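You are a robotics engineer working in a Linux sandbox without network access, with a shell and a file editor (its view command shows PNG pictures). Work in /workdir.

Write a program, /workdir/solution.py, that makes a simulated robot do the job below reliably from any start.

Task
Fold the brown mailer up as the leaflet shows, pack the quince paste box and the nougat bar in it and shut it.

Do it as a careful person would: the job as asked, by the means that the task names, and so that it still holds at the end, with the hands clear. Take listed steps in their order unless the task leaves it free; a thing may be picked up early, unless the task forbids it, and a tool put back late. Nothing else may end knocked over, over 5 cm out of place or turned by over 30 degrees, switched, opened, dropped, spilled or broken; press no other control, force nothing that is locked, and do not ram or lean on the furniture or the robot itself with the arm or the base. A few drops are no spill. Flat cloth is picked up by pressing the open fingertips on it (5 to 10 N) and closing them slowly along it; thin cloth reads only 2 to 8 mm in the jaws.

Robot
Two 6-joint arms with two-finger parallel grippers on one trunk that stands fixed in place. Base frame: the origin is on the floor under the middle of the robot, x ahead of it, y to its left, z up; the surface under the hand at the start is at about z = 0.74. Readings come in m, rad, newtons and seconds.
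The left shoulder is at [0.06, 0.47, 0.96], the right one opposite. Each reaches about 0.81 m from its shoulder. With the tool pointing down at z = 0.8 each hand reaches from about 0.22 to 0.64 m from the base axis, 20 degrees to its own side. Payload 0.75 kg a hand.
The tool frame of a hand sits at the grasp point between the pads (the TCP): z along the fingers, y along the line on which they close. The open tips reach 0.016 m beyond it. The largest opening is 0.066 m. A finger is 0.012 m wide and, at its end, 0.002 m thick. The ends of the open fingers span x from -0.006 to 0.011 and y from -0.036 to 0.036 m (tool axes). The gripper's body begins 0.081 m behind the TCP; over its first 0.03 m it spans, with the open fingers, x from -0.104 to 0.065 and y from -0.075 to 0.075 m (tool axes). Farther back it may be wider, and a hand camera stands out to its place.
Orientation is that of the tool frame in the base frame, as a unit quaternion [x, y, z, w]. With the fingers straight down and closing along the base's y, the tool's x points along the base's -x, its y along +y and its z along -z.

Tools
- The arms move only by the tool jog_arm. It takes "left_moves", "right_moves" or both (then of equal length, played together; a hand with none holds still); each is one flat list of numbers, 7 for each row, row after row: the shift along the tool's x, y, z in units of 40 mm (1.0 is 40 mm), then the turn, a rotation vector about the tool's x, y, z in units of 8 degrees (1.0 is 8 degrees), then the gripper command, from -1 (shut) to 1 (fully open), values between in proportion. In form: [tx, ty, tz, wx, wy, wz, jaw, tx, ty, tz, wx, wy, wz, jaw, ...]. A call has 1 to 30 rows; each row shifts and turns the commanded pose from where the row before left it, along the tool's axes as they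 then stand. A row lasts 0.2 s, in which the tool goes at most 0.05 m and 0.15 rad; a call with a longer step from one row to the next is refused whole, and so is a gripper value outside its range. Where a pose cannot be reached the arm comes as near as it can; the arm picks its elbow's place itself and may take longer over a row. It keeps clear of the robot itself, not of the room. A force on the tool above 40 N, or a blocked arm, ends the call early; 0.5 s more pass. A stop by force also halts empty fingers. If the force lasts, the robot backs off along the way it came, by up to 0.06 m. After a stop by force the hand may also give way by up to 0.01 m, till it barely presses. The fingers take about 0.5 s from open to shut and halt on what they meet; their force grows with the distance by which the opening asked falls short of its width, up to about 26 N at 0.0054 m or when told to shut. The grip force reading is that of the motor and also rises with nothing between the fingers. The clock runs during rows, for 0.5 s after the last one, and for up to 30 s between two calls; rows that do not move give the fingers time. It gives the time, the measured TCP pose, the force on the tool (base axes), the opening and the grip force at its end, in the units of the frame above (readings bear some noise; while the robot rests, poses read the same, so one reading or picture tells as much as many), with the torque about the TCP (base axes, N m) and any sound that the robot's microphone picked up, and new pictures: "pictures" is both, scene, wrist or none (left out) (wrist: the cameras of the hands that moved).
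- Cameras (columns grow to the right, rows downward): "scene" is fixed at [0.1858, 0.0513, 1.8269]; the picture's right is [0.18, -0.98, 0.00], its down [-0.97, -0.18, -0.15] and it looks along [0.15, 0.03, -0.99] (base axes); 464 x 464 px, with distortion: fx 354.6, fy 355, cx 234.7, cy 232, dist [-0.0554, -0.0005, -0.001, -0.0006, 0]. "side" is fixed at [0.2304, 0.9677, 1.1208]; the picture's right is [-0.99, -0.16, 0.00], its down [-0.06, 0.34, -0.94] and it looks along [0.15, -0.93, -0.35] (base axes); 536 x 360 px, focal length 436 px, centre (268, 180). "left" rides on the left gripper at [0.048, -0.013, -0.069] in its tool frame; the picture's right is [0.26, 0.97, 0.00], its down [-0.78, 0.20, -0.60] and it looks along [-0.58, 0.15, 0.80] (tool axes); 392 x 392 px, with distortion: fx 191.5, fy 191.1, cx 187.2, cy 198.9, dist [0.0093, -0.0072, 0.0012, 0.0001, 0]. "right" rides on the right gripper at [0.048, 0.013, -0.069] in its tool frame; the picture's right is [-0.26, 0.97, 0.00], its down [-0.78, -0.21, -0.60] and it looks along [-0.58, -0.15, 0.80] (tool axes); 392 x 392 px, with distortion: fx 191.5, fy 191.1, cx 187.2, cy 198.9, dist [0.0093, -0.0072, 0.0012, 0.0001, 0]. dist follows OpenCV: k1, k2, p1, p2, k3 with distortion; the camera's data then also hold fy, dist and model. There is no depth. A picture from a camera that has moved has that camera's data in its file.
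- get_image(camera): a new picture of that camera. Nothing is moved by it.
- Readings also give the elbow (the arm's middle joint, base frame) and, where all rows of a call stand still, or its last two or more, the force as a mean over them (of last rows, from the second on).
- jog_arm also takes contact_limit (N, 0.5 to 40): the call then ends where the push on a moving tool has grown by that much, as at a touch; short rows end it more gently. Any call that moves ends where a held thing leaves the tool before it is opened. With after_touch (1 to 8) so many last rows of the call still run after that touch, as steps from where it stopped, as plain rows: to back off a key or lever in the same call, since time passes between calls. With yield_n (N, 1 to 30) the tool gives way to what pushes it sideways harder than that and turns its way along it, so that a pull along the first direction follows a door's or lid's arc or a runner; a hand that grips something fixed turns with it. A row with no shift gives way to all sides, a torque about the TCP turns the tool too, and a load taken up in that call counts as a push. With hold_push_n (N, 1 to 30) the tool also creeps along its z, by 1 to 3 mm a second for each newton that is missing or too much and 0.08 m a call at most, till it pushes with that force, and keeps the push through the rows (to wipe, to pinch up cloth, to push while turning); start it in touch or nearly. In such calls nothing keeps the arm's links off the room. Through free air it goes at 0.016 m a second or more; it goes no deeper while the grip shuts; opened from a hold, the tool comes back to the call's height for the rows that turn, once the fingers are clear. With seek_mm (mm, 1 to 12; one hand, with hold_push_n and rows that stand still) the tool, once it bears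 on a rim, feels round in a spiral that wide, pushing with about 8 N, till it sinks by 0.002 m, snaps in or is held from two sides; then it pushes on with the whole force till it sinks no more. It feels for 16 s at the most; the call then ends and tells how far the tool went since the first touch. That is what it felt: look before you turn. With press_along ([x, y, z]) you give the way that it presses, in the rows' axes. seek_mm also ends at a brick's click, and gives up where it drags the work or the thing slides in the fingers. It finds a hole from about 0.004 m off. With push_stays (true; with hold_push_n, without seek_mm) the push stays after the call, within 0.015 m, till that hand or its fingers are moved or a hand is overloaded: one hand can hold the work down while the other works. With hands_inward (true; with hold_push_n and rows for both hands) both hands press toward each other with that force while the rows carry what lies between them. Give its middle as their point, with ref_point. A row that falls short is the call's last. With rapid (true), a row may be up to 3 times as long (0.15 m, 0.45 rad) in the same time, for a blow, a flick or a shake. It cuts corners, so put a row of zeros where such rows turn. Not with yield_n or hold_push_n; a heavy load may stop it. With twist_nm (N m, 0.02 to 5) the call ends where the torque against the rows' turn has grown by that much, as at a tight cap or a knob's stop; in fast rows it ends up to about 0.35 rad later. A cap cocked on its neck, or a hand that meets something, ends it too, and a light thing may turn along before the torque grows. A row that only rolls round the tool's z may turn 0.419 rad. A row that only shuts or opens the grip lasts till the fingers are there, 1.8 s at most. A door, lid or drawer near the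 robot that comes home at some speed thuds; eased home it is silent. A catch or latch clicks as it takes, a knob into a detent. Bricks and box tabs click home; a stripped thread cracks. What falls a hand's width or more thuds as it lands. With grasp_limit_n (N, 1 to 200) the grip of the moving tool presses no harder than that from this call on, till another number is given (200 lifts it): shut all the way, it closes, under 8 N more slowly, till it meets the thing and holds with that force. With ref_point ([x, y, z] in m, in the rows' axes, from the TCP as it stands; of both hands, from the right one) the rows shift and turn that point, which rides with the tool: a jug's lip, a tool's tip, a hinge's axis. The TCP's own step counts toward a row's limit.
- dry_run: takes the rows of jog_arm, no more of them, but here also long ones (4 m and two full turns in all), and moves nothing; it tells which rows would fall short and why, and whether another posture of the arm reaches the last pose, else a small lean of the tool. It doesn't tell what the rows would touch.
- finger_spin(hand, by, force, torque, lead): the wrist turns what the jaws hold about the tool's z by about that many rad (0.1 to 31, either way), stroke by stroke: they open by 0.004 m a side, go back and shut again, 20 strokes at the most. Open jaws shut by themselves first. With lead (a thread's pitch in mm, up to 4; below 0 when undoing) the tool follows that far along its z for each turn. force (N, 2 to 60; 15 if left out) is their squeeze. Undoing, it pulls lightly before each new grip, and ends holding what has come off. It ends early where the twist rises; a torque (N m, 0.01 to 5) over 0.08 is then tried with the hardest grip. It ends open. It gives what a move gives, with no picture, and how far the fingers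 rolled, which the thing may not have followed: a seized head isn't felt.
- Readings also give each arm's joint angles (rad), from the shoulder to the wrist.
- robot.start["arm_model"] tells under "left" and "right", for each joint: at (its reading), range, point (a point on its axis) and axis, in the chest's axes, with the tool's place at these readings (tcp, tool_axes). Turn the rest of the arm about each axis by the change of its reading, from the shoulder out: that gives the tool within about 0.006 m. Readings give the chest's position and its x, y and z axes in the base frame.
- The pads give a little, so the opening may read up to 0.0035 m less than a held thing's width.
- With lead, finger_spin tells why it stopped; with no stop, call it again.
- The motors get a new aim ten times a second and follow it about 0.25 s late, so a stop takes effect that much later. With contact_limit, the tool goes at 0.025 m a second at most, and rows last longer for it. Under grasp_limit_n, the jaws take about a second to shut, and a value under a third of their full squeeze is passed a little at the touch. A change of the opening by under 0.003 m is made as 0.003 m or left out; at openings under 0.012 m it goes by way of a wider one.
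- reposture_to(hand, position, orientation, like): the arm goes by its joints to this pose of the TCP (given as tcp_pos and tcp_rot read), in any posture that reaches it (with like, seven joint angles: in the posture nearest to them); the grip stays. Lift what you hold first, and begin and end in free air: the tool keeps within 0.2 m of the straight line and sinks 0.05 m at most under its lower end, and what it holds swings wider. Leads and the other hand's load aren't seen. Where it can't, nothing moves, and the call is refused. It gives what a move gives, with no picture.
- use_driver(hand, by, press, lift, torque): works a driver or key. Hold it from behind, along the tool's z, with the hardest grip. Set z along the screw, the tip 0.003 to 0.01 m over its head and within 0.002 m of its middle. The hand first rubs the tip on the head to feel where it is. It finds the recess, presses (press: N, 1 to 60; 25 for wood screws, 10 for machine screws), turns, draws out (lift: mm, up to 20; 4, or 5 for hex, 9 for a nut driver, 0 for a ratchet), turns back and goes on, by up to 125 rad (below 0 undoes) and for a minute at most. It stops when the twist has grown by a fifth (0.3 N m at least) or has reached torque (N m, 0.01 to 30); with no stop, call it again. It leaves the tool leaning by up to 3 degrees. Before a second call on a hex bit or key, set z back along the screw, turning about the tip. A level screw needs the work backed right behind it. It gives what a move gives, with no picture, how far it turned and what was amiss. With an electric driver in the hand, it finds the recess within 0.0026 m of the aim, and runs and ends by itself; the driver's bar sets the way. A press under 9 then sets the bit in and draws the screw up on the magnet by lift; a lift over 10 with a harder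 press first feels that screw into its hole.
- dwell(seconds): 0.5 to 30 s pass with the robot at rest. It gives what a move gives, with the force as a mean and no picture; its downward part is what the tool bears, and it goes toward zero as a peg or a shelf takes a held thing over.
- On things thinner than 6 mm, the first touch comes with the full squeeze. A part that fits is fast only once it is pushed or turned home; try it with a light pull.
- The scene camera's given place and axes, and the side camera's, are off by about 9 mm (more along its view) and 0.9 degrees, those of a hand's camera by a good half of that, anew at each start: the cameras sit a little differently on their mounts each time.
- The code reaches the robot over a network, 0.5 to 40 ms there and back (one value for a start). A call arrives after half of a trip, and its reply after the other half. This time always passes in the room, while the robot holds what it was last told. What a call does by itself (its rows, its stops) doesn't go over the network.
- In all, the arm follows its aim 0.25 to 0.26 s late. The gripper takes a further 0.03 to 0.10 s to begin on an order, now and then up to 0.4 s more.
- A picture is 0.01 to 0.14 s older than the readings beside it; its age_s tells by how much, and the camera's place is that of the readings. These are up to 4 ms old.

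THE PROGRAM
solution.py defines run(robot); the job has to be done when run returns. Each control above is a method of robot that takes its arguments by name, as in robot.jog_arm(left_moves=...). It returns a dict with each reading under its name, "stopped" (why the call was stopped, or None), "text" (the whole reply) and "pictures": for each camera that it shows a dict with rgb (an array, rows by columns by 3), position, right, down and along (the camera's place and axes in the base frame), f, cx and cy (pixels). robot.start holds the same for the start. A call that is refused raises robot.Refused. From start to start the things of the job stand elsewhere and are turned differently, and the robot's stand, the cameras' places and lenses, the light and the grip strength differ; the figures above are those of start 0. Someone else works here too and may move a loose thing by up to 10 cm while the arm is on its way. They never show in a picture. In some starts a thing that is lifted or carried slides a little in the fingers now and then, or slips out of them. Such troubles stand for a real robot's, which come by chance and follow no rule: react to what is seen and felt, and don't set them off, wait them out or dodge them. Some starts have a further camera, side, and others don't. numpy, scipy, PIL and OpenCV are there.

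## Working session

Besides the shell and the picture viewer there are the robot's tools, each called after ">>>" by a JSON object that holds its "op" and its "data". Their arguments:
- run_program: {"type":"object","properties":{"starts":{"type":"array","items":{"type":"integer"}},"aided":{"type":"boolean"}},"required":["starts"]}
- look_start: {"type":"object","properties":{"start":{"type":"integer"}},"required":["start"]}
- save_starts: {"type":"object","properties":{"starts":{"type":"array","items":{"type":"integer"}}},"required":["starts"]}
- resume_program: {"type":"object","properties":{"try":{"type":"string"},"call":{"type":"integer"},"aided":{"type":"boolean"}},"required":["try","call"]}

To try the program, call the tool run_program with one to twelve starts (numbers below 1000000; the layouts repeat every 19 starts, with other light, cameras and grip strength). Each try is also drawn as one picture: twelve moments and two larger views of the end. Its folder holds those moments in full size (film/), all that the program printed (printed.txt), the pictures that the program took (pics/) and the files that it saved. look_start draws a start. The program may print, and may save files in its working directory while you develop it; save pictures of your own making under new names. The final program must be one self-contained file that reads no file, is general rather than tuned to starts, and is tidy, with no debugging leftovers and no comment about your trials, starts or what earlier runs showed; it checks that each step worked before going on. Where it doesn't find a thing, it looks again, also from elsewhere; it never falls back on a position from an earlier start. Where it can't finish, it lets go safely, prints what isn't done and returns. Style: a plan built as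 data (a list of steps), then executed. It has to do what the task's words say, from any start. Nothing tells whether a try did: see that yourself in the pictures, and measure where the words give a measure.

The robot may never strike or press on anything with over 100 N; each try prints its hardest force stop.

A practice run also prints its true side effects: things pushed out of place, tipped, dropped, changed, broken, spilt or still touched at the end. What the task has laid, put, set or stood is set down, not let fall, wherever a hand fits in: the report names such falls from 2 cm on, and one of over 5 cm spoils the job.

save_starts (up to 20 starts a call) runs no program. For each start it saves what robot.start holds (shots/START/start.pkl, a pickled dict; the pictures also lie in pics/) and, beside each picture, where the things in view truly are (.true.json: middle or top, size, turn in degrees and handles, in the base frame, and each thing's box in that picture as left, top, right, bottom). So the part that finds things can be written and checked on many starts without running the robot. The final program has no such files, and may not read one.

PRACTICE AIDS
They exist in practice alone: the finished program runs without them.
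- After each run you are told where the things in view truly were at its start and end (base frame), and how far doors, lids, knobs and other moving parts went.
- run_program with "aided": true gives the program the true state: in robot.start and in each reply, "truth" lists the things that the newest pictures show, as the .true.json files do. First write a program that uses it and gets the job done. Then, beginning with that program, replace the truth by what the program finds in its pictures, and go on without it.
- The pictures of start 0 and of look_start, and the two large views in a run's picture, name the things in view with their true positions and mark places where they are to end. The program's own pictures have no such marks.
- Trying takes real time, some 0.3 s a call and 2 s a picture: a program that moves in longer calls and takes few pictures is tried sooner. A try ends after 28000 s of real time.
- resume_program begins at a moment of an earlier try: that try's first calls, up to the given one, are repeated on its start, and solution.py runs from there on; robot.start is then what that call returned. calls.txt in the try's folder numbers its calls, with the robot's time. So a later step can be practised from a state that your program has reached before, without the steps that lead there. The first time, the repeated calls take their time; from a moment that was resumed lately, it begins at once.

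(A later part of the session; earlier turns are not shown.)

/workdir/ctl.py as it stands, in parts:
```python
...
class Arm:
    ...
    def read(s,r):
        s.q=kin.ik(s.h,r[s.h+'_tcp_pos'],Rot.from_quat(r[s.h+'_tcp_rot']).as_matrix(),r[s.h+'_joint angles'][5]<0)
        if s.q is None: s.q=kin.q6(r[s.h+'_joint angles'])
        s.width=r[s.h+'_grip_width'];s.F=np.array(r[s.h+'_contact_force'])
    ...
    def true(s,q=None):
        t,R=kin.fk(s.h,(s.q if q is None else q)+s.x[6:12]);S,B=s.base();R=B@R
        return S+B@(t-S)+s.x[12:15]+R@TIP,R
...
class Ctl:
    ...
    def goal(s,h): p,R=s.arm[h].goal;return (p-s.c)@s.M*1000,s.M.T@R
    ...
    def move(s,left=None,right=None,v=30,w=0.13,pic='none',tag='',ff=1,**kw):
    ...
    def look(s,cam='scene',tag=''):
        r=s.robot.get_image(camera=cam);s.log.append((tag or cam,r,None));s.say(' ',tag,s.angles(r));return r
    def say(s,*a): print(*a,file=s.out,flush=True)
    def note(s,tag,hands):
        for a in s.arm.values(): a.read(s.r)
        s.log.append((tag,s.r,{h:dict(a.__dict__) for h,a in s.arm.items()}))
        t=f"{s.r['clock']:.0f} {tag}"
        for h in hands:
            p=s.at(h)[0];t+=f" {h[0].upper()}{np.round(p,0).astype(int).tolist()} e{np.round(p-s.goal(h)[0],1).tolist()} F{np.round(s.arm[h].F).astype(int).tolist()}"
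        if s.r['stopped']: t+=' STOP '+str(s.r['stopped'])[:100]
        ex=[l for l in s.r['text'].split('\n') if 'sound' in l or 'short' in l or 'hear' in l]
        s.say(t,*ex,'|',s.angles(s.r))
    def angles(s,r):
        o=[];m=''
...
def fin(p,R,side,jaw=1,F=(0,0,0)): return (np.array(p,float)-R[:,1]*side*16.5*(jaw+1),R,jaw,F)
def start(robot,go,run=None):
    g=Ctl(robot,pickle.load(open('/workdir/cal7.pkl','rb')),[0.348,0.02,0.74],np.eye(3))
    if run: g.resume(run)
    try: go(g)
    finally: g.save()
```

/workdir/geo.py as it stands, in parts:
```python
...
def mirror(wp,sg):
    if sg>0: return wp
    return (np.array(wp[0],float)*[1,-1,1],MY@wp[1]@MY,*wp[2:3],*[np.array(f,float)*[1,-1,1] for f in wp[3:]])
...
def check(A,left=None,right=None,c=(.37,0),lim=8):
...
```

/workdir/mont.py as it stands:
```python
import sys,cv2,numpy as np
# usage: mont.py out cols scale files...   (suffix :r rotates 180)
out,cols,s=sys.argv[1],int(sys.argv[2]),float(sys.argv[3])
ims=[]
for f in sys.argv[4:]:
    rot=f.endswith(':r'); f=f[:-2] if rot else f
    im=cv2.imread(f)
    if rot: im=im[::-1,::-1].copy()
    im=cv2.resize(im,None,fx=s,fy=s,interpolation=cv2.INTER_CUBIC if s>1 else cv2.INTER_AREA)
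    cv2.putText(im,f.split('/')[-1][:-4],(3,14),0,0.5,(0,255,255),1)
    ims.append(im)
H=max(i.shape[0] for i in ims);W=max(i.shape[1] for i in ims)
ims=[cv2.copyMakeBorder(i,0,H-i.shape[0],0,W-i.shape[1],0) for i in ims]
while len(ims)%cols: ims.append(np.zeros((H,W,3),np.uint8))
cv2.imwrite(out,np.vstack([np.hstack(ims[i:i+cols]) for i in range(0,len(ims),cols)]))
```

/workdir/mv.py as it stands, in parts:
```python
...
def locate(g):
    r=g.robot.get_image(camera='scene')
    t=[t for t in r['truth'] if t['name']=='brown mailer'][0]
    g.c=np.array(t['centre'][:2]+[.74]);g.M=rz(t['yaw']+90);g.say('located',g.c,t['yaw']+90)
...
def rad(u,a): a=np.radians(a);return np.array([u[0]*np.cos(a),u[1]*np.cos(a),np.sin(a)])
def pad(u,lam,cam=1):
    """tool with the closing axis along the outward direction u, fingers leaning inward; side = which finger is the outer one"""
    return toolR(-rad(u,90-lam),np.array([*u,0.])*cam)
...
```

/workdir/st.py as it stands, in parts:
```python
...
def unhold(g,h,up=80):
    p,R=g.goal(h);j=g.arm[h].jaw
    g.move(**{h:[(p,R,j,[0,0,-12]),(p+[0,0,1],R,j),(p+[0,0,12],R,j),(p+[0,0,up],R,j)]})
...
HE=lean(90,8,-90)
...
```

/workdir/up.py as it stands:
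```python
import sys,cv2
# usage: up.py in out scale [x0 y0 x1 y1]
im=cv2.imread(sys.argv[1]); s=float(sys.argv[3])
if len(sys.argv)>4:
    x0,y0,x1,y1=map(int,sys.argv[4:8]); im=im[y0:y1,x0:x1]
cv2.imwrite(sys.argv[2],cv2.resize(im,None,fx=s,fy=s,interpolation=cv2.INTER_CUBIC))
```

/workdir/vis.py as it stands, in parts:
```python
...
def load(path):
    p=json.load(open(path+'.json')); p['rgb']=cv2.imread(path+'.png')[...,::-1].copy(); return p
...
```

>>> {"op": "resume_program", "data": {"try": "034_start7", "call": 150, "aided": true}}

```text
start 7: the program ran to its end; ended at 335 s after 9 calls; force stops 0; side effects: gift box is still touched; picture: runs/035_start7/film.png
truly, at the start (base frame, m): brown mailer middle [0.348, 0.02, 0.741], turned -90.0 degrees; quince paste box middle [0.379, -0.353, 0.749], turned -91.0 degrees; brown mailer inside top [0.352, 0.02, 0.743], turned -90.0 degrees; nougat bar middle [0.384, 0.422, 0.749], turned 41.0 degrees; brown mailer left inner wall middle [0.348, 0.214, 0.741], turned to 0.0 degrees (shut 90.0, open 0.0); brown mailer left wall top middle [0.348, 0.18, 0.741], turned to 0.0 degrees (shut 90.0, open 0.0); brown mailer left back ear middle [0.435, 0.135, 0.741], turned to 0.0 degrees (shut 90.0, open 0.0); brown mailer left outer wall middle [0.348, 0.145, 0.741], turned to -0.0 degrees (shut 90.0, open 0.0); brown mailer left lid wing middle [0.523, 0.125, 0.741], turned to 0.0 degrees (shut 90.0, open 0.0); brown mailer left front ear middle [0.261, 0.135, 0.741], turned to -0.0 degrees (shut 90.0, open 0.0); brown mailer back wall middle [0.436, 0.02, 0.741], turned to -0.0 degrees (shut 90.0, open 0.0); brown mailer right front ear middle [0.261, -0.095, 0.741], turned to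 -0.0 degrees (shut 90.0, open 0.0); brown mailer right outer wall middle [0.348, -0.105, 0.741], turned to -0.0 degrees (shut 90.0, open 0.0); brown mailer lid middle [0.522, 0.02, 0.741], turned to -0.0 degrees (shut 90.0, open 0.0); brown mailer right wall top middle [0.348, -0.14, 0.741], turned to 0.0 degrees (shut 90.0, open 0.0); brown mailer front wall middle [0.26, 0.02, 0.741], turned to 0.0 degrees (shut 90.0, open 0.0)
truly, at the end (base frame, m): brown mailer middle [0.381, 0.016, 0.741], turned -89.0 degrees; quince paste box middle [0.379, -0.353, 0.749], turned -91.0 degrees; brown mailer inside top [0.385, 0.016, 0.743], turned -89.0 degrees; nougat bar middle [0.384, 0.422, 0.749], turned 41.0 degrees; brown mailer right front ear middle [0.347, -0.08, 0.774], turned to 77.9 degrees (shut 90.0, open 0.0); brown mailer right back ear middle [0.418, -0.079, 0.774], turned to 77.7 degrees (shut 90.0, open 0.0); brown mailer left inner wall middle [0.38, 0.121, 0.81], turned to 71.1 degrees (shut 90.0, open 0.0); brown mailer right outer wall middle [0.382, -0.109, 0.742], turned to 0.1 degrees (shut 90.0, open 0.0); brown mailer front wall middle [0.321, 0.015, 0.773], turned to 83.6 degrees (shut 90.0, open 0.0); brown mailer back wall middle [0.441, 0.016, 0.773], turned to 83.5 degrees (shut 90.0, open 0.0); brown mailer left wall top middle [0.38, 0.149, 0.794], turned to 33.4 degrees (shut 90.0, open 0.0); brown mailer left front ear middle [0.345, 0.109, 0.774], turned to 81.5 degrees (shut 90.0, open 0.0); brown mailer left outer wall middle [0.38, 0.129, 0.766], turned to 51.0 degrees (shut 90.0, open 0.0); brown mailer left lid wing middle [0.485, 0.122, 0.841], turned to 10.2 degrees (shut 90.0, open 0.0); brown mailer right wall top middle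 [0.383, -0.144, 0.742], turned to -0.0 degrees (shut 90.0, open 0.0); brown mailer right inner wall middle [0.383, -0.178, 0.742], turned to -0.0 degrees (shut 90.0, open 0.0)
truly, parts that move: brown mailer left inner wall turns from 90 (shut) to 0 (open) degrees: 0 at the start, 0 to 126.5 on the way, 71.1 at the end; brown mailer left wall top turns from 90 (shut) to 0 (open) degrees: 0 at the start, 0 to 61.7 on the way, 33.4 at the end; brown mailer left back ear turns from 90 (shut) to 0 (open) degrees: 0 at the start, -44.5 to 133.7 on the way, 89.9 at the end; brown mailer left outer wall turns from 90 (shut) to 0 (open) degrees: -0 at the start, -0.1 to 90.6 on the way, 51 at the end; brown mailer left lid wing turns from 90 (shut) to 0 (open) degrees: 0 at the start, 0 to 10.3 on the way, 10.2 at the end; brown mailer left front ear turns from 90 (shut) to 0 (open) degrees: -0 at the start, -0 to 92.5 on the way, 81.5 at the end; brown mailer back wall turns from 90 (shut) to 0 (open) degrees: -0 at the start, -0 to 92.5 on the way, 83.5 at the end; brown mailer right front ear turns from 90 (shut) to 0 (open) degrees: -0 at the start, -0 to 78 on the way, 77.9 at the end
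```

```bash
cd /workdir && cat runs/035_start7/out.txt | sed 's/LLW=[0-9]*//; s/ t0//; s/RBE=[0-9]* RFE=[0-9]*//' | cut -c1-230
```

```text
325 resumed after squeeze 12 L[34, 81, 30] e[2.3, -2.2, 4.1] F[2, -3, -4] R[33, -51, 3] e[-0.9, -0.5, 0.7] F[1, -4, 31] | M[33, -4, 0] y1 BW=83 FW=84 LBE=90 LFE=90 LIW=124  LOW=90 LWT=47 
located [0.381 0.016 0.74 ] 1.0
327 down 0 0 L[2, 88, 30] e[2.0, 0.1, 4.0] F[3, -3, -3] | M[0, 0, 0] y1 BW=84 FW=84 LFE=90 LIW=123  LOW=90 LWT=56 
   width 0.008 : [0.2211, -0.264, 1.1179];left joints allow a turn about the tool's z of: [3.84, -2.094];chest position: [-0.0003, 0.0001, 0.96];chest axes: [[1.0, 0.0, 0.0003], [0.0, 1.0, 0.0], [-0.0003, 0.0, 1.0]]
328 down 3 8 L[2, 88, 30] e[2.4, 0.3, 6.8] F[1, 0, 21] | M[0, 0, 0] y1 BW=84 FW=84 LFE=90 LIW=121  LOW=90 LWT=59 
   width 0.008 : [0.2211, -0.264, 1.1179];left joints allow a turn about the tool's z of: [3.84, -2.094];chest position: [-0.0005, 0.0001, 0.96];chest axes: [[1.0, 0.0, 0.0005], [0.0, 1.0, 0.0], [-0.0005, 0.0, 1.0]]
329 down 5 14 L[2, 88, 30] e[2.4, 0.2, 8.6] F[-1, 1, 29] | M[0, 0, 0] y1 BW=84 FW=84 LFE=90 LIW=120  LOW=90 LWT=60 
   width 0.008 : [0.2211, -0.264, 1.1179];left joints allow a turn about the tool's z of: [3.84, -2.094];chest position: [-0.0007, 0.0001, 0.96];chest axes: [[1.0, 0.0, 0.0007], [0.0, 1.0, 0.0], [-0.0007, 0.0, 1.0]]
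330 down 7 20 L[3, 88, 29] e[2.7, 0.3, 10.2] F[-2, 1, 34] | M[0, 0, 0] y1 BW=84 FW=84 LFE=90 LIW=119  LOW=90 LWT=60 
   width 0.008 : [0.2211, -0.264, 1.1179];left joints allow a turn about the tool's z of: [3.84, -2.094];chest position: [-0.0008, 0.0001, 0.96];chest axes: [[1.0, 0.0, 0.0008], [0.0, 1.0, 0.0], [-0.0008, 0.0, 1.0]]
331 down 9 25 L[3, 88, 28] e[3.0, 0.1, 10.8] F[0, 0, 36] | M[0, 0, 0] y1 BW=84 FW=84 LFE=90 LIW=119  LOW=90 LWT=61 
   width 0.008 2211, -0.264, 1.1179];left joints allow a turn about the tool's z of: [3.84, -2.094];chest position: [-0.0008, -0.0, 0.96];chest axes: [[1.0, 0.0, 0.0008], [0.0, 1.0, 0.0001], [-0.0008, -0.0001, 1.0]]
332 down 12 28 L[3, 88, 27] e[2.9, 0.3, 13.0] F[-2, 2, 36] | M[0, 0, 0] y1 BW=84 FW=84 LFE=90 LIW=118  LOW=90 LWT=62 
   width 0.008 .2219, -0.264, 1.118];left joints allow a turn about the tool's z of: [3.84, -2.094];chest position: [-0.0008, -0.0, 0.96];chest axes: [[1.0, 0.0, 0.0008], [0.0, 1.0, 0.0001], [-0.0008, -0.0001, 1.0]]
335 open L[0, 90, 112] e[0.4, 1.2, 1.8] F[0, 0, -3] | M[0, 0, 0] y1 BW=84 FW=84 LFE=82 LIW=71  LOW=51 LWT=33 
   M[0, 0, 0] y1 BW=84 FW=84 LFE=82 LIW=71  LOW=51 LWT=33 
```

```bash
cd /workdir
grep -n " 30[0-4]\." runs/034_start7/calls.txt
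cat >> st.py <<'E'
def rollway(root,top,inner,rho,lam,w,N,x=0):
    """hand pose whose inner fingertip bears on the inner wall's outer face"""
    S=dict(outerL=root,topL=top,innerL=inner);R=pad((0,1),lam);eps=90-lam+28;phi=root+top+inner;u=(0,1)
    end=on('innerL',S,[x,221.6,0])
    B=end-rad(u,max(phi,eps))*(58.6-rho)
    if B[2]<3: B=end-rad(u,eps)*(end[2]-3)/np.sin(np.radians(eps))
    B=B+R[:,1]*np.interp(phi+lam,[180,225],[2,0])
    if w is None: w=(94.6-B[1])/np.cos(np.radians(lam))
    return fin(B,R,-1,w/33-1,rad(u,phi+90)*N)
ROLL=[(0,1,23,39,42,0,0),(6,4,31,39,42,0,1),(13,7,38,39,42,0,2),(24,10,43,39,46,0,2),(40,10,42,35,50,0,2),(58,10,42,28,45,10,3),(76,10,42,20,38,18,4),(90,15,44,15,30,20,8),
 (90,45,46,14,30,None,9),(90,70,46,14,30,None,9),(90,98,46,14,30,None,9)]
SQ=[(90,95,58,24,18,None,6),(90,92,72,34,5,None,3),(90,90,90,38,0,None,2)]
def side2(g,sg):
    h,o=('left','right')[::sg];mv=lambda wps,**k:g.move(**{h:[mirror(w,sg) for w in wps]},**k)
    p,R,j,F=rollway(*ROLL[0])
    mv([(p+[0,35,50],R,-1),(p+[0,25,3],R,-1)],tag='ready')
    mv([(p,R,-1)],v=6,tag='under',pic='wrist')
    for s in ROLL[1:]:
        mv([rollway(*s)],v=6,w=.07,tag=f'roll {s[:3]}',pic='wrist')
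    g.r=g.robot.dwell(seconds=8);g.look(h)
    for s in SQ:
        mv([rollway(*s)],v=6,w=.07,tag=f'sq {s[:3]}',pic='wrist');g.say('   width',g.arm[h].width)
    p,R=g.goal(h);mv([mirror((p,R,-1,[0,0,-6]),sg)]*3,tag='shut',pic='wrist')
    mv([([0,89,26],D,0)]*3+[([0,89,110],D,0)],v=15,tag='open',pic='wrist');g.look('side')
E
cat > solution.py <<'E'
import sys; sys.path.insert(0,'/workdir')
from st import *
def run(robot): start(robot,go,'034_start7')
def go(g):
    locate(g)
    side2(g,1)
    unhold(g,'right',120);locate(g)
E
python3 - <<'E'
import sys; sys.path.insert(0,'/workdir')
from st import *
for s in ROLL+SQ:
    wp=rollway(*s);A=dict(front=85,back=85,lid=-46,wingL=10,fearL=88,bearL=88,fearR=80,bearR=80,outerL=s[0],topL=s[1],innerL=s[2])
    print(s[:3],wp[0].round(0),round(33*(wp[2]+1)),check(A,wp,([0,-45,0],HE,-.5),c=(.381,.016),lim=5))
E
```

```text
132:132 302.3 s jog_arm
133:133 304.5 s jog_arm
(0, 1, 23) [  0. 214.   4.] 0 L:m36 q3=122 q456=[79, 41, -53] f+/table=2 f-/innerL=-0 f-/table=4 R:m21 q3=73 q456=[6, 51, 138] f+/floor=-4 f+/bearR=-1 f+/table=-1 f-/floor=-4 f-/fearR=-1 f-/table=-1 rail/lid=5 rail/wingR=4 hands f-/cam=207
(6, 4, 31) [  0. 205.  26.] 0 L:m40 q3=122 q456=[76, 41, -47] f-/innerL=-0 R:m21 q3=73 q456=[6, 51, 138] f+/floor=-4 f+/bearR=-1 f+/table=-1 f-/floor=-4 f-/fearR=-1 f-/table=-1 rail/lid=5 rail/wingR=4 hands f-/cam=197
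(13, 7, 38) [  0. 190.  47.] 0 L:m43 q3=121 q456=[73, 41, -41] f-/innerL=-0 R:m21 q3=73 q456=[6, 51, 138] f+/floor=-4 f+/bearR=-1 f+/table=-1 f-/floor=-4 f-/fearR=-1 f-/table=-1 rail/lid=5 rail/wingR=4 hands f-/cam=183
(24, 10, 43) [  0. 168.  67.] 0 L:m44 q3=121 q456=[76, 43, -41] f+/innerL=2 f-/innerL=-0 R:m21 q3=73 q456=[6, 51, 138] f+/floor=-4 f+/bearR=-1 f+/table=-1 f-/floor=-4 f-/fearR=-1 f-/table=-1 rail/lid=5 rail/wingR=4 hands f-/cam=161
(40, 10, 42) [  0. 147.  81.] 0 L:m44 q3=120 q456=[81, 45, -43] f+/innerL=1 f-/innerL=-0 R:m21 q3=73 q456=[6, 51, 138] f+/floor=-4 f+/bearR=-1 f+/table=-1 f-/floor=-4 f-/fearR=-1 f-/table=-1 rail/lid=5 rail/wingR=4 hands f-/cam=141
(58, 10, 42) [  0. 126.  83.] 10 L:m45 q3=116 q456=[74, 40, -31] f-/innerL=-0 R:m21 q3=73 q456=[6, 51, 138] f+/floor=-4 f+/bearR=-1 f+/table=-1 f-/floor=-4 f-/fearR=-1 f-/table=-1 rail/lid=5 rail/wingR=4 hands f-/cam=115
(76, 10, 42) [  0. 106.  79.] 18 L:m44 q3=111 q456=[60, 36, -14] f+/innerL=5 f-/innerL=-0 R:m21 q3=73 q456=[6, 51, 138] f+/floor=-4 f+/bearR=-1 f+/table=-1 f-/floor=-4 f-/fearR=-1 f-/table=-1 rail/lid=5 rail/wingR=4 hands f-/cam=92
(90, 15, 44) [ 0. 90. 74.] 20 L:m43 q3=104 q456=[42, 36, 7] f+/topL=5 f-/innerL=-0 R:m21 q3=73 q456=[6, 51, 138] f+/floor=-4 f+/bearR=-1 f+/table=-1 f-/floor=-4 f-/fearR=-1 f-/table=-1 rail/lid=5 rail/wingR=4 hands rail/cam=62
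(90, 45, 46) [ 0. 85. 65.] 23 L:m41 q3=104 q456=[43, 35, 6] f+/outerL=-0 f+/topL=4 f-/innerL=-0 R:m21 q3=73 q456=[6, 51, 138] f+/floor=-4 f+/bearR=-1 f+/table=-1 f-/floor=-4 f-/fearR=-1 f-/table=-1 rail/lid=5 rail/wingR=4 hands rail/cam=57
(90, 70, 46) [ 0. 84. 56.] 25 L:m40 q3=104 q456=[44, 34, 5] f+/fearL=5 f+/bearL=4 f+/outerL=-0 f-/innerL=-0 R:m21 q3=73 q456=[6, 51, 138] f+/floor=-4 f+/bearR=-1 f+/table=-1 f-/floor=-4 f-/fearR=-1 f-/table=-1 rail/lid=5 rail/wingR=4 hands rail/cam=57
(90, 98, 46) [ 0. 86. 48.] 21 L:m39 q3=104 q456=[45, 33, 3] f+/fearL=4 f+/bearL=4 f+/outerL=-0 f-/topL=2 f-/innerL=-0 R:m21 q3=73 q456=[6, 51, 138] f+/floor=-4 f+/bearR=-1 f+/table=-1 f-/floor=-4 f-/fearR=-1 f-/table=-1 rail/lid=5 rail/wingR=4 hands rail/cam=58
(90, 95, 58) [ 0. 84. 40.] 22 L:m36 q3=97 q456=[21, 39, 28] f+/fearL=4 f+/bearL=3 f+/outerL=-0 f-/topL=5 f-/innerL=-0 R:m21 q3=73 q456=[6, 51, 138] f+/floor=-4 f+/bearR=-1 f+/table=-1 f-/floor=-4 f-/fearR=-1 f-/table=-1 rail/lid=5 rail/wingR=4 hands rail/cam=44
(90, 92, 72) [ 0. 85. 31.] 19 L:m32 q3=87 q456=[4, 51, 45] f+/fearL=3 f+/bearL=2 f+/outerL=-0 f+/topL=4 f-/innerL=-0 R:m21 q3=73 q456=[6, 51, 138] f+/floor=-4 f+/bearR=-1 f+/table=-1 f-/floor=-4 f-/fearR=-1 f-/table=-1 rail/lid=5 rail/wingR=4 hands rail/cam=17
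(90, 90, 90) [ 0. 90. 27.] 10 L:m29 q3=84 q456=[0, 56, 48] f+/fearL=1 f+/bearL=1 f+/outerL=-0 f+/topL=1 f-/topL=1 f-/innerL=-0 R:m21 q3=73 q456=[6, 51, 138] f+/floor=-4 f+/bearR=-1 f+/table=-1 f-/floor=-4 f-/fearR=-1 f-/table=-1 rail/lid=5 rail/wingR=4 hands rail/cam=12
```

>>> {"op": "resume_program", "data": {"try": "034_start7", "call": 132, "aided": true}}

```text
start 7: the program ran to its end; ended at 337 s after 23 calls; force stops 0; side effects: none; picture: runs/036_start7/film.png
truly, at the start (base frame, m): brown mailer middle [0.348, 0.02, 0.741], turned -90.0 degrees; quince paste box middle [0.379, -0.353, 0.749], turned -91.0 degrees; brown mailer inside top [0.352, 0.02, 0.743], turned -90.0 degrees; nougat bar middle [0.384, 0.422, 0.749], turned 41.0 degrees; brown mailer left inner wall middle [0.348, 0.214, 0.741], turned to 0.0 degrees (shut 90.0, open 0.0); brown mailer left wall top middle [0.348, 0.18, 0.741], turned to 0.0 degrees (shut 90.0, open 0.0); brown mailer left back ear middle [0.435, 0.135, 0.741], turned to 0.0 degrees (shut 90.0, open 0.0); brown mailer left outer wall middle [0.348, 0.145, 0.741], turned to -0.0 degrees (shut 90.0, open 0.0); brown mailer left lid wing middle [0.523, 0.125, 0.741], turned to 0.0 degrees (shut 90.0, open 0.0); brown mailer left front ear middle [0.261, 0.135, 0.741], turned to -0.0 degrees (shut 90.0, open 0.0); brown mailer back wall middle [0.436, 0.02, 0.741], turned to -0.0 degrees (shut 90.0, open 0.0); brown mailer right front ear middle [0.261, -0.095, 0.741], turned to -0.0 degrees (shut 90.0, open 0.0); brown mailer right outer wall middle [0.348, -0.105, 0.741], turned to -0.0 degrees (shut 90.0, open 0.0); brown mailer lid middle [0.522, 0.02, 0.741], turned to -0.0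 degrees (shut 90.0, open 0.0); brown mailer right wall top middle [0.348, -0.14, 0.741], turned to 0.0 degrees (shut 90.0, open 0.0); brown mailer front wall middle [0.26, 0.02, 0.741], turned to 0.0 degrees (shut 90.0, open 0.0)
truly, at the end (base frame, m): brown mailer middle [0.38, 0.016, 0.741], turned -89.0 degrees; quince paste box middle [0.379, -0.353, 0.749], turned -91.0 degrees; brown mailer inside top [0.384, 0.016, 0.743], turned -89.0 degrees; nougat bar middle [0.384, 0.422, 0.749], turned 41.0 degrees; brown mailer left inner wall middle [0.379, 0.123, 0.814], turned to 43.0 degrees (shut 90.0, open 0.0); brown mailer left wall top middle [0.379, 0.15, 0.793], turned to 52.6 degrees (shut 90.0, open 0.0); brown mailer left front ear middle [0.344, 0.109, 0.774], turned to 81.5 degrees (shut 90.0, open 0.0); brown mailer left lid wing middle [0.483, 0.122, 0.841], turned to 10.2 degrees (shut 90.0, open 0.0); brown mailer left outer wall middle [0.379, 0.13, 0.766], turned to 49.6 degrees (shut 90.0, open 0.0); brown mailer right back ear middle [0.417, -0.079, 0.774], turned to 77.7 degrees (shut 90.0, open 0.0); brown mailer right front ear middle [0.346, -0.079, 0.774], turned to 77.9 degrees (shut 90.0, open 0.0); brown mailer right lid wing middle [0.488, -0.088, 0.838], turned to 0.3 degrees (shut 90.0, open 0.0); brown mailer lid middle [0.487, 0.017, 0.838], turned to -46.1 degrees (shut 90.0, open 0.0); brown mailer back wall middle [0.44, 0.017, 0.773], turned to 84.0 degrees (shut 90.0, open 0.0); brown mailer front wall middle [0.321, 0.015, 0.773], turned to 84.0 degrees (shut 90.0, open 0.0); brown mailer right outer wall middle [0.382, -0.109, 0.742], turned to 0.6 degrees (shut 90.0, open 0.0)
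truly, parts that move: brown mailer left inner wall turns from 90 (shut) to 0 (open) degrees: 0 at the start, 0 to 78.3 on the way, 43 at the end; brown mailer left wall top turns from 90 (shut) to 0 (open) degrees: 0 at the start, 0 to 90.4 on the way, 52.6 at the end; brown mailer left back ear turns from 90 (shut) to 0 (open) degrees: 0 at the start, -44.5 to 133.7 on the way, 81.5 at the end; brown mailer left outer wall turns from 90 (shut) to 0 (open) degrees: -0 at the start, -0.1 to 90.5 on the way, 49.6 at the end; brown mailer left lid wing turns from 90 (shut) to 0 (open) degrees: 0 at the start, 0 to 10.3 on the way, 10.2 at the end; brown mailer left front ear turns from 90 (shut) to 0 (open) degrees: -0 at the start, -0 to 90.9 on the way, 81.5 at the end; brown mailer back wall turns from 90 (shut) to 0 (open) degrees: -0 at the start, -0 to 92.5 on the way, 84 at the end; brown mailer right front ear turns from 90 (shut) to 0 (open) degrees: -0 at the start, -0 to 78 on the way, 77.9 at the end
```

```bash
cd /workdir && cat runs/036_start7/out.txt | sed 's/LLW=[0-9]*//; s/ t0//; s/RBE=[0-9]* RFE=[0-9]*//' | cut -c1-200
```

```text
302 resumed after off L[30, 210, 72] e[0.6, 0.9, -0.2] F[4, -4, -3] R[33, -50, 3] e[-0.9, -0.4, 0.7] F[2, -3, 31] | M[33, -4, 0] y1 BW=92 FW=89 L=-46 LBE=79 LIW=24 LWT=1 
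located [0.381 0.016 0.74 ] 1.0
305 ready L[1, 239, 7] e[1.3, 0.4, -0.1] F[-4, 2, 2] | M[0, 0, 0] y1 BW=92 FW=89 L=-46 LIW=24 LWT=1 
306 under L[0, 214, 3] e[0.4, 0.4, -0.8] F[-4, 2, 3] | M[0, 0, 0] y1 BW=92 FW=89 L=-46 LBE=79 LIW=24 LWT=1 
308 roll (6, 4, 31) L[2, 204, 28] e[1.6, -0.7, 1.6] F[1, 1, -4] | M[0, 0, 0] y1 BW=92 FW=89 L=-46 LBE=79 LFE=79 LIW=31 LOW=4 LWT=4 
309 roll (13, 7, 38) L[1, 189, 48] e[1.5, -0.6, 1.5] F[0, 2, -4] | M[0, 0, 0] y1 BW=91 FW=89 L=-46 LBE=79 LFE=79 LIW=39 LOW=10 LWT=7 
311 roll (24, 10, 43) L[2, 167, 69] e[1.6, -1.1, 1.5] F[-1, 2, -4] | M[0, 0, 0] y1 BW=89 FW=89 LBE=79 LFE=79 LIW=47  LOW=20 LWT=11 
313 roll (40, 10, 42) L[1, 146, 83] e[1.2, -1.1, 1.8] F[-2, 2, 0] | M[0, 0, 0] y1 BW=87 FW=86 LBE=80 LFE=80 LIW=49  LOW=35 LWT=12 
314 roll (58, 10, 42) L[1, 125, 84] e[1.1, -0.4, 0.8] F[0, 2, -4] | M[0, 0, 0] y1 BW=84 FW=84 LBE=84 LFE=84 LIW=40  LOW=58 LWT=9 
315 roll (76, 10, 42) L[1, 106, 80] e[0.9, -0.5, 0.2] F[-3, 6, 4] | M[0, 0, 0] y1 BW=84 FW=83 LBE=87 LFE=87 LIW=43  LOW=74 LWT=9 
316 roll (90, 15, 44) L[-1, 91, 71] e[-0.8, 1.0, -3.0] F[-5, 8, 6] | M[0, 0, 0] y1 BW=84 FW=83 LBE=91 LFE=91 LIW=45  LOW=90 LWT=14 
318 roll (90, 45, 46) L[-1, 86, 61] e[-0.9, 1.6, -3.5] F[-4, 3, 8] | M[0, 0, 0] y1 BW=84 FW=83 LBE=90 LFE=90 LIW=50  LOW=90 LWT=50 
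318 roll (90, 70, 46) L[-1, 86, 52] e[-0.5, 2.2, -3.8] F[0, 0, 7] | M[0, 0, 0] y1 BW=84 FW=83 LBE=89 LFE=89 LIW=47  LOW=87 LWT=80 
320 roll (90, 98, 46) L[0, 88, 47] e[-0.3, 2.0, -1.0] F[2, -7, 10] | M[0, 0, 0] y1 BW=84 FW=84 LBE=89 LFE=89 LIW=68  LOW=88 LWT=84 
   M[0, 0, 0] y1 BW=84 FW=84 LBE=89 LFE=89 LIW=64  LOW=89 LWT=90 
329 sq (90, 95, 58) L[0, 87, 38] e[-0.4, 2.8, -2.2] F[-4, 2, 3] | M[0, 0, 0] y1 BW=84 FW=84 LBE=89 LFE=89 LIW=72  LOW=89 LWT=90 
   width 0.021
331 sq (90, 92, 72) L[0, 85, 31] e[0.4, 0.3, 0.1] F[-4, 3, 3] | M[0, 0, 0] y1 BW=84 FW=84 LBE=89 LFE=89 LIW=75  LOW=89 LWT=89 
   width 0.0206
332 sq (90, 90, 90) L[0, 85, 32] e[0.4, -4.5, 5.3] F[-5, 3, 8] | M[0, 1, 0] y1 BW=84 FW=84 LBE=89 LFE=89 LIW=78  LOW=89 LWT=87 
   width 0.0171
333 shut L[1, 85, 32] e[0.5, -4.5, 5.3] F[-5, 6, 13] | M[0, 1, 0] y1 BW=84 FW=84 LBE=89 LFE=89 LIW=78  LOW=89 LWT=87 
335 open L[0, 88, 111] e[-0.4, -1.0, 0.9] F[0, 1, -4] | M[0, 1, 0] y1 BW=84 FW=84 LBE=82 LFE=82 LIW=43  LOW=50 LWT=53 
   M[0, 1, 0] y1 BW=84 FW=84 LBE=82 LFE=82 LIW=43  LOW=50 LWT=53 
337  R[1, -46, 123] e[1.1, 0.4, 0.7] F[-1, -1, -4] | M[-1, 0, 0] y1 BW=84 FW=84 L=-46 LBE=82 LFE=82 LIW=43  LOW=50 LWT=53 
located [0.38  0.016 0.74 ] 1.0
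```

```bash
cd /workdir && ls runs/036_start7/pics | grep png | tail -9; python3 mont.py v/a.png 3 1.3 $(ls runs/036_start7/pics/*_left.png | tail -7 | sed -n '1p;3p;4p;5p;6p;7p'); sed -n 1,200p runs/036_start7/calls.txt | tail -14
```

```text
180_left.png
182_left.png
183_left.png
184_left.png
185_left.png
186_left.png
187_left.png
189_side.png
191_scene.png
142 316.5 s jog_arm
143 317.5 s jog_arm
144 318.4 s jog_arm
145 319.5 s jog_arm
146 328.0 s dwell
147 328.1 s get_image
148 329.2 s jog_arm
149 330.6 s jog_arm
150 331.8 s jog_arm
151 333.0 s jog_arm
152 335.3 s jog_arm
153 335.4 s get_image
154 337.3 s jog_arm
155 337.4 s get_image
```

View /workdir/v/a.png

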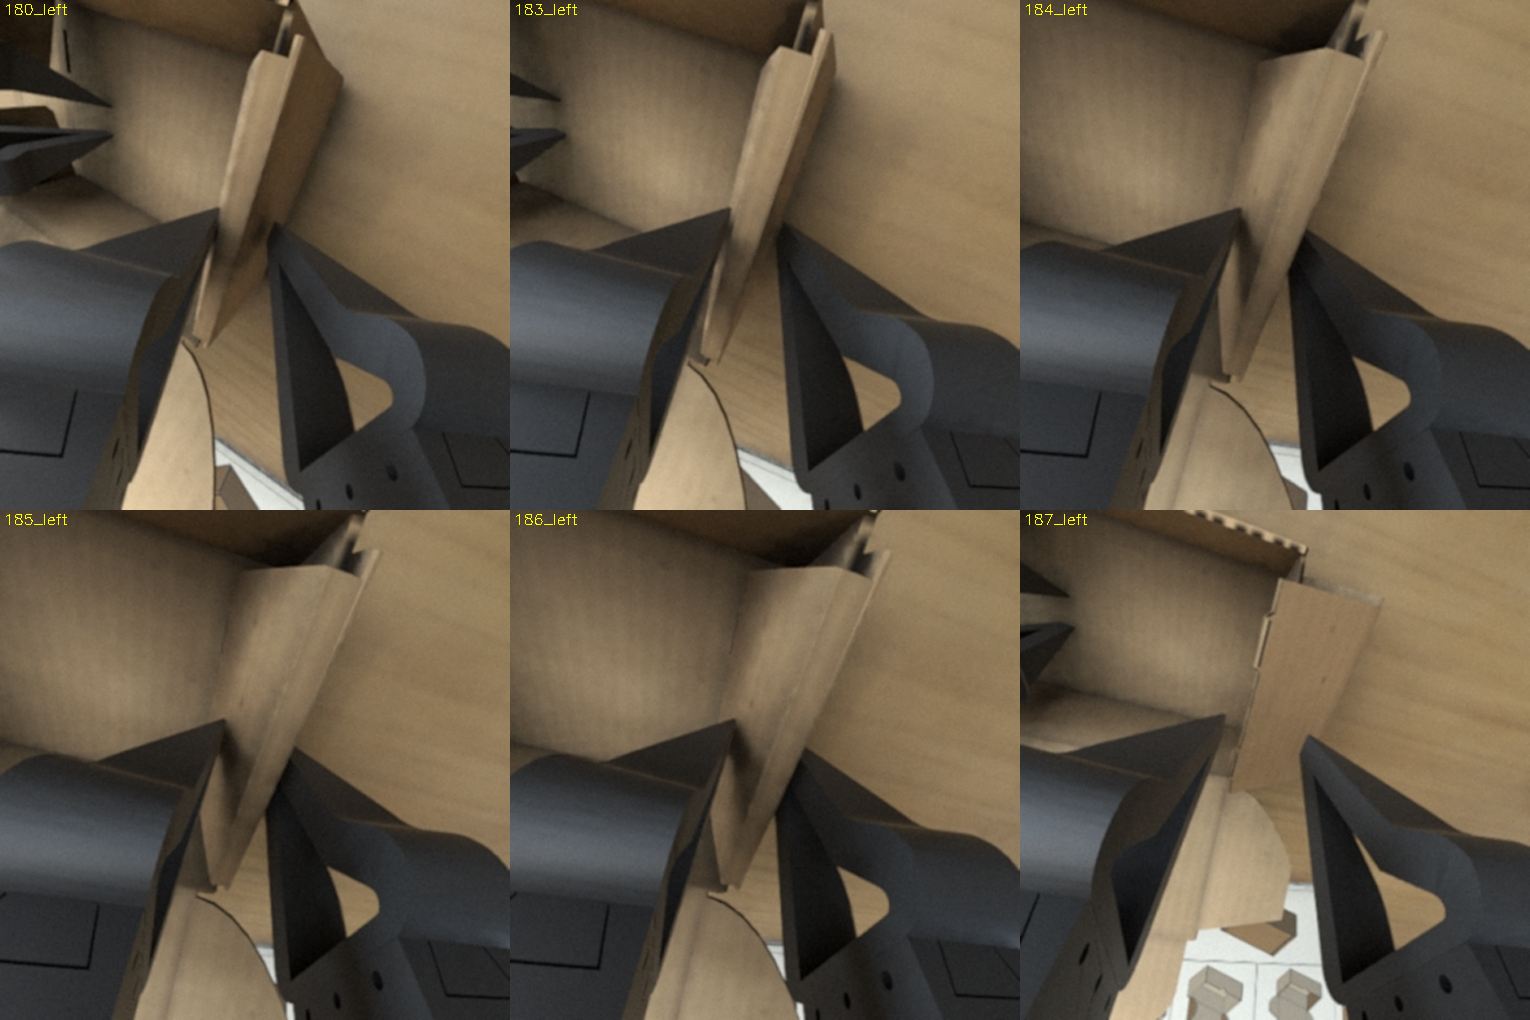

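```bash
cd /workdir && python3 - <<'E'
import pickle,numpy as np,json,glob
for f in glob.glob('shots/7/pics/*scene*true.json'):
    for t in json.load(open(f)) if isinstance(json.load(open(f)),list) else json.load(open(f))['things']:
        if 'left' in t['name'] or t['name'] in('brown mailer','brown mailer inside'): print({k:v for k,v in t.items() if k!='box'})
L=pickle.load(open(f'runs/036_start7/log.pkl','rb'))
for tag,r,a in L:
    if tag.startswith(('sq','shut')):
        print(tag,r['left_grasp_force'],[(t['name'][18:],t['centre'],t.get('now')) for t in r['truth'] if 'left' in t['name'] and 'wall' in t['name']],[t['centre'] for t in r['truth'] if t['name']=='brown mailer'])
E
python3 up.py $(ls runs/036_start7/pics/185_left.png) v/a.png 5 130 0 330 170;python3 up.py $(ls runs/036_start7/pics/187_left.png) v/b.png 5 130 20 330 190; python3 mont.py v/c.png 2 0.8 v/a.png v/b.png
```

```text
{'name': 'brown mailer', 'centre': [0.348, 0.02, 0.741], 'size': [0.186, 0.113, 0.003], 'yaw': -90.0, 'tilt': 0, 'foot_top_z': [0.74, 0.743]}
{'name': 'brown mailer inside', 'top': [0.352, 0.02, 0.743], 'size': [0.142, 0.086], 'yaw': -90.0}
{'name': 'brown mailer left inner wall', 'centre': [0.348, 0.214, 0.741], 'handles': [[0.348, 0.237, 0.741]], 'moves': 'turns', 'axis': [1.0, 0.0, 0.0], 'pivot': [0.348, 0.183, 0.741], 'now': 0.0, 'shut_open': [90.0, 0.0]}
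{'name': 'brown mailer left wall top', 'centre': [0.348, 0.18, 0.741], 'moves': 'turns', 'axis': [1.0, 0.0, 0.0], 'pivot': [0.348, 0.176, 0.741], 'now': 0.0, 'shut_open': [90.0, 0.0]}
{'name': 'brown mailer left back ear', 'centre': [0.435, 0.135, 0.741], 'handles': [[0.431, 0.154, 0.741]], 'moves': 'turns', 'axis': [1.0, 0.0, 0.0], 'pivot': [0.437, 0.11, 0.741], 'now': 0.0, 'shut_open': [90.0, 0.0]}
{'name': 'brown mailer left outer wall', 'centre': [0.348, 0.145, 0.741], 'moves': 'turns', 'axis': [1.0, 0.0, 0.0], 'pivot': [0.348, 0.113, 0.741], 'now': -0.0, 'shut_open': [90.0, 0.0]}
{'name': 'brown mailer left lid wing', 'centre': [0.523, 0.125, 0.741], 'handles': [[0.534, 0.148, 0.741]], 'moves': 'turns', 'axis': [1.0, 0.0, 0.0], 'pivot': [0.521, 0.102, 0.741], 'now': 0.0, 'shut_open': [90.0, 0.0]}
{'name': 'brown mailer left front ear', 'centre': [0.261, 0.135, 0.741], 'handles': [[0.265, 0.154, 0.741]], 'moves': 'turns', 'axis': [1.0, 0.0, 0.0], 'pivot': [0.259, 0.11, 0.741], 'now': -0.0, 'shut_open': [90.0, 0.0]}
sq (90, 95, 58) 1.7 [('wall top', [0.38, 0.107, 0.805], 90.4), ('outer wall', [0.38, 0.11, 0.773], 89.0), ('inner wall', [0.38, 0.094, 0.775], 72.3)] [[0.381, 0.016, 0.741]]
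sq (90, 92, 72) 1.5 [('outer wall', [0.38, 0.11, 0.773], 89.0), ('inner wall', [0.38, 0.095, 0.775], 74.9), ('wall top', [0.38, 0.107, 0.805], 89.3)] [[0.381, 0.016, 0.741]]
sq (90, 90, 90) 25.2 [('inner wall', [0.38, 0.096, 0.775], 77.8), ('wall top', [0.38, 0.107, 0.805], 87.4), ('outer wall', [0.38, 0.11, 0.773], 89.0)] [[0.381, 0.017, 0.741]]
shut 24.8 [('inner wall', [0.38, 0.096, 0.775], 78.3), ('wall top', [0.38, 0.107, 0.805], 87.1), ('outer wall', [0.38, 0.11, 0.773], 89.0)] [[0.381, 0.017, 0.741]]
```

View /workdir/v/c.png

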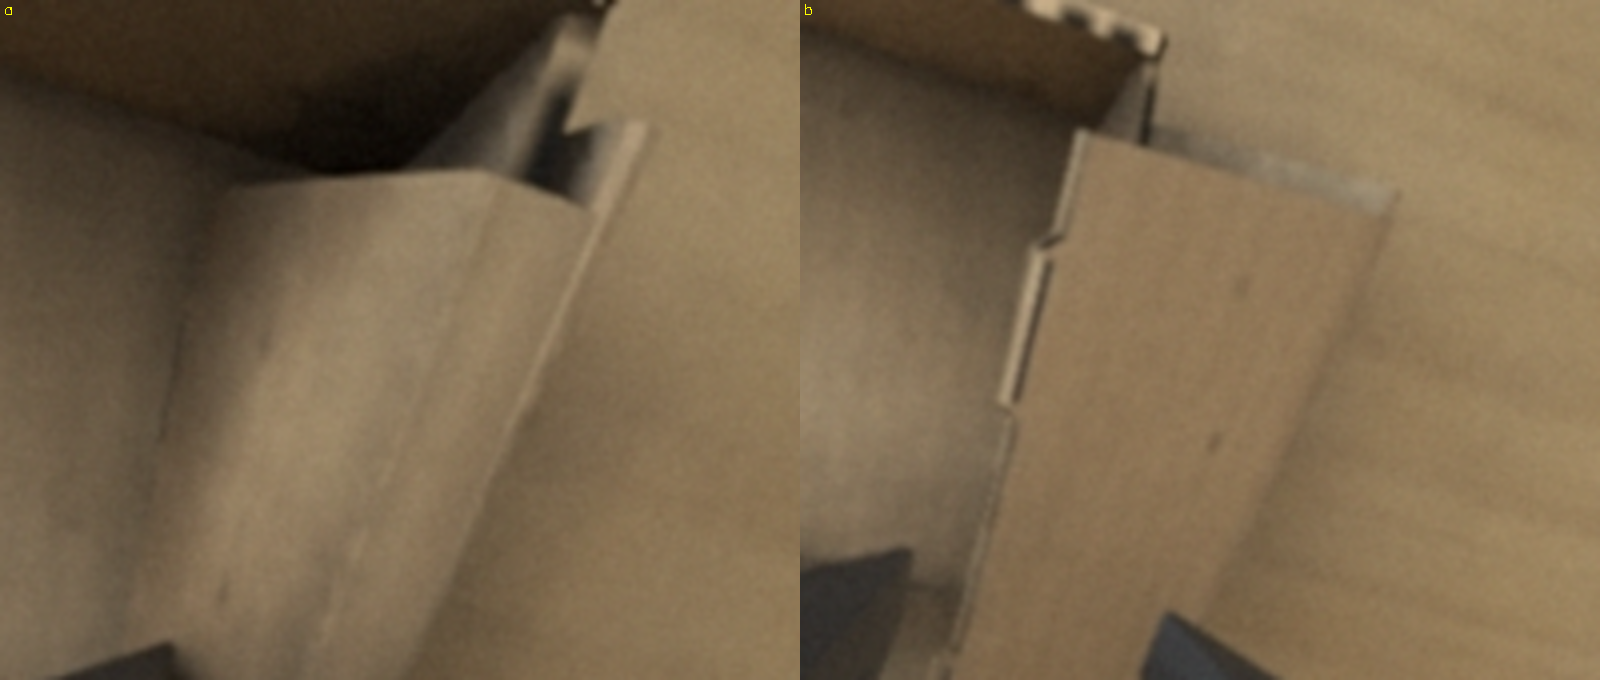

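```bash
cd /workdir && python3 - <<'E'
s=open('/workdir/ctl.py').read()
s=s.replace("""        ex=[l for l in s.r['text'].split('\\n') if 'sound' in l or 'short' in l or 'hear' in l]
""","""        ex=[l[:150] for l in s.r['text'].split('\\n') if not l.startswith(('left','right','chest','clock','truth'))]
""")
open('/workdir/ctl.py','w').write(s)
import pickle
L=pickle.load(open(f'runs/036_start7/log.pkl','rb'));print(L[-4][1]['text'][:900]);print(L[-4][1].keys())
E
cat > solution.py <<'E'
import sys; sys.path.insert(0,'/workdir')
from st import *
def run(robot): start(robot,go,'036_start7')
def go(g):
    locate(g)
    def to(w,z,F=0,n=2):
        g.move(left=[fin([0,95,z],D,1,max(w,0)/33-1,[0,0,F])]*n,v=5,tag=f'w{w} z{z} F{F}',pic='wrist');g.say('   width',g.arm['left'].width,g.r['left_grasp_force'])
    to(25,28);to(29,12)
    for w in(25,22,19,16,13,10,6): to(w,12)
    to(0,12);to(0,10,-10);to(0,8,-22)
    g.move(left=[([0,89,12],D,0)]*3+[([0,89,110],D,0)],v=15,tag='open',pic='wrist');g.look('side')
E
```

```text
clock: 333.0
left_tcp_pos: [0.3833, 0.1052, 0.7889]
left_tcp_rot: [-0.017, 1.0, -0.015, -0.001]
left_contact_force: [-5.0, 5.5, 13.2]
left_mean force: [-4.82, 4.61, 12.55]
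left_ft_torque: [-0.51, -0.06, -0.02]
left_grip_width: 0.0171
left_grasp_force: 24.8
left_joint angles: [0.838, 0.679, 0.0, 1.485, 0.026, 0.958, 0.855]
left_elbow: [0.2168, 0.2958, 1.1559]
right_tcp_pos: [0.3795, -0.0318, 0.7593]
right_tcp_rot: [0.696, 0.713, 0.062, -0.051]
right_contact_force: [2.0, -1.4, 27.3]
right_mean force: [3.08, -1.11, 26.92]
right_ft_torque: [-0.06, 0.04, 0.02]
right_grip_width: 0.0168
right_grasp_force: 0.1
right_joint angles: [0.908, 0.834, 0.0, 1.304, 0.117, 0.871, 2.384]
right_elbow: [0.221, -0.2631, 1.1179]
left joints allow a turn about the tool's z of: [3.84, -2.094]
chest position: [-0.0004, 0.0001, 0.96]
chest axes: [[1.0, 0.0, 0.0005], [0.0, 1.0, 0.0], [-0.0005, 0.0, 1.0]]
dict_keys(['stopped', 'text', 'clock', 'left_tcp_pos', 'left_tcp_rot', 'left_contact_force', 'left_mean force', 'left_ft_torque', 'left_grip_width', 'left_grasp_force', 'left_joint angles', 'left_elbow', 'right_tcp_pos', 'right_tcp_rot', 'right_contact_force', 'right_mean force', 'right_ft_torque', 'right_grip_width', 'right_grasp_force', 'right_joint angles', 'right_elbow', "left joints allow a turn about the tool's z of", 'chest position', 'chest axes', 'truth', 'pictures'])
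```

>>> {"op": "resume_program", "data": {"try": "036_start7", "call": 149, "aided": true}}

```text
start 7: the program crashed; ended at 344 s after 14 calls; force stops 1, the hardest at 40 N; side effects: gift box is still touched; picture: runs/037_start7/film.png
truly, at the start (base frame, m): brown mailer middle [0.348, 0.02, 0.741], turned -90.0 degrees; quince paste box middle [0.379, -0.353, 0.749], turned -91.0 degrees; brown mailer inside top [0.352, 0.02, 0.743], turned -90.0 degrees; nougat bar middle [0.384, 0.422, 0.749], turned 41.0 degrees; brown mailer left inner wall middle [0.348, 0.214, 0.741], turned to 0.0 degrees (shut 90.0, open 0.0); brown mailer left wall top middle [0.348, 0.18, 0.741], turned to 0.0 degrees (shut 90.0, open 0.0); brown mailer left back ear middle [0.435, 0.135, 0.741], turned to 0.0 degrees (shut 90.0, open 0.0); brown mailer left outer wall middle [0.348, 0.145, 0.741], turned to -0.0 degrees (shut 90.0, open 0.0); brown mailer left lid wing middle [0.523, 0.125, 0.741], turned to 0.0 degrees (shut 90.0, open 0.0); brown mailer left front ear middle [0.261, 0.135, 0.741], turned to -0.0 degrees (shut 90.0, open 0.0); brown mailer back wall middle [0.436, 0.02, 0.741], turned to -0.0 degrees (shut 90.0, open 0.0); brown mailer right front ear middle [0.261, -0.095, 0.741], turned to -0.0 degrees (shut 90.0, open 0.0); brown mailer right outer wall middle [0.348, -0.105, 0.741], turned to -0.0 degrees (shut 90.0, open 0.0); brown mailer lid middle [0.522, 0.02, 0.741], turned to -0.0 degrees (shut 90.0, open 0.0); brown mailer right wall top middle [0.348, -0.14, 0.741], turned to 0.0 degrees (shut 90.0, open 0.0); brown mailer front wall middle [0.26, 0.02, 0.741], turned to 0.0 degrees (shut 90.0, open 0.0)
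truly, at the end (base frame, m): brown mailer middle [0.38, 0.017, 0.741], turned -89.0 degrees; quince paste box middle [0.379, -0.353, 0.749], turned -91.0 degrees; brown mailer inside top [0.384, 0.017, 0.743], turned -89.0 degrees; nougat bar middle [0.384, 0.422, 0.749], turned 41.0 degrees; brown mailer left outer wall middle [0.379, 0.11, 0.773], turned to 89.6 degrees (shut 90.0, open 0.0); brown mailer left inner wall middle [0.379, 0.103, 0.775], turned to 101.5 degrees (shut 90.0, open 0.0); brown mailer left front ear middle [0.344, 0.106, 0.774], turned to 89.5 degrees (shut 90.0, open 0.0); brown mailer left wall top middle [0.379, 0.107, 0.805], turned to 77.7 degrees (shut 90.0, open 0.0); brown mailer right front ear middle [0.347, -0.079, 0.774], turned to 77.9 degrees (shut 90.0, open 0.0); brown mailer right back ear middle [0.417, -0.078, 0.774], turned to 77.7 degrees (shut 90.0, open 0.0); brown mailer right outer wall middle [0.382, -0.108, 0.742], turned to 0.1 degrees (shut 90.0, open 0.0); brown mailer front wall middle [0.321, 0.016, 0.773], turned to 84.3 degrees (shut 90.0, open 0.0); brown mailer back wall middle [0.44, 0.018, 0.773], turned to 84.3 degrees (shut 90.0, open 0.0); brown mailer right wall top middle [0.383, -0.143, 0.742], turned to -0.0 degrees (shut 90.0, open 0.0); brown mailer left lid wing middle [0.482, 0.123, 0.842], turned to 10.2 degrees (shut 90.0, open 0.0); brown mailer right inner wall middle [0.384, -0.177, 0.742], turned to -0.0 degrees (shut 90.0, open 0.0)
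truly, parts that move: brown mailer left inner wall turns from 90 (shut) to 0 (open) degrees: 0 at the start, 0 to 111.5 on the way, 101.5 at the end; brown mailer left wall top turns from 90 (shut) to 0 (open) degrees: 0 at the start, 0 to 90.4 on the way, 77.7 at the end; brown mailer left back ear turns from 90 (shut) to 0 (open) degrees: 0 at the start, 0 to 91 on the way, 89.3 at the end; brown mailer left outer wall turns from 90 (shut) to 0 (open) degrees: -0 at the start, -0 to 90.5 on the way, 89.6 at the end; brown mailer left lid wing turns from 90 (shut) to 0 (open) degrees: 0 at the start, 0 to 10.2 on the way, 10.2 at the end; brown mailer left front ear turns from 90 (shut) to 0 (open) degrees: -0 at the start, -0 to 90.9 on the way, 89.5 at the end; brown mailer back wall turns from 90 (shut) to 0 (open) degrees: -0 at the start, -0 to 92.1 on the way, 84.3 at the end; brown mailer right front ear turns from 90 (shut) to 0 (open) degrees: -0 at the start, -0 to 77.9 on the way, 77.9 at the end
Traceback (most recent call last):
  File "solution.py", line 3, in run
    def run(robot): start(robot,go,'036_start7')
                    ~~~~~^^^^^^^^^^^^^^^^^^^^^^^
  File "/workdir/ctl.py", line 102, in start
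    try: go(g)
         ~~^^^
  File "solution.py", line 11, in go
    g.move(left=[([0,89,12],D,0)]*3+[([0,89,110],D,0)],v=15,tag='open',pic='wrist');g.look('side')
    ~~~~~~^^^^^^^^^^^^^^^^^^^^^^^^^^^^^^^^^^^^^^^^^^^^^^^^^^^^^^^^^^^^^^^^^^^^^^^^^
  File "/workdir/ctl.py", line 69, in move
    if not kw: raise RuntimeError('stopped')
               ^^^^^^^^^^^^^^^^^^^^^^^^^^^^^
RuntimeError: stopped
```

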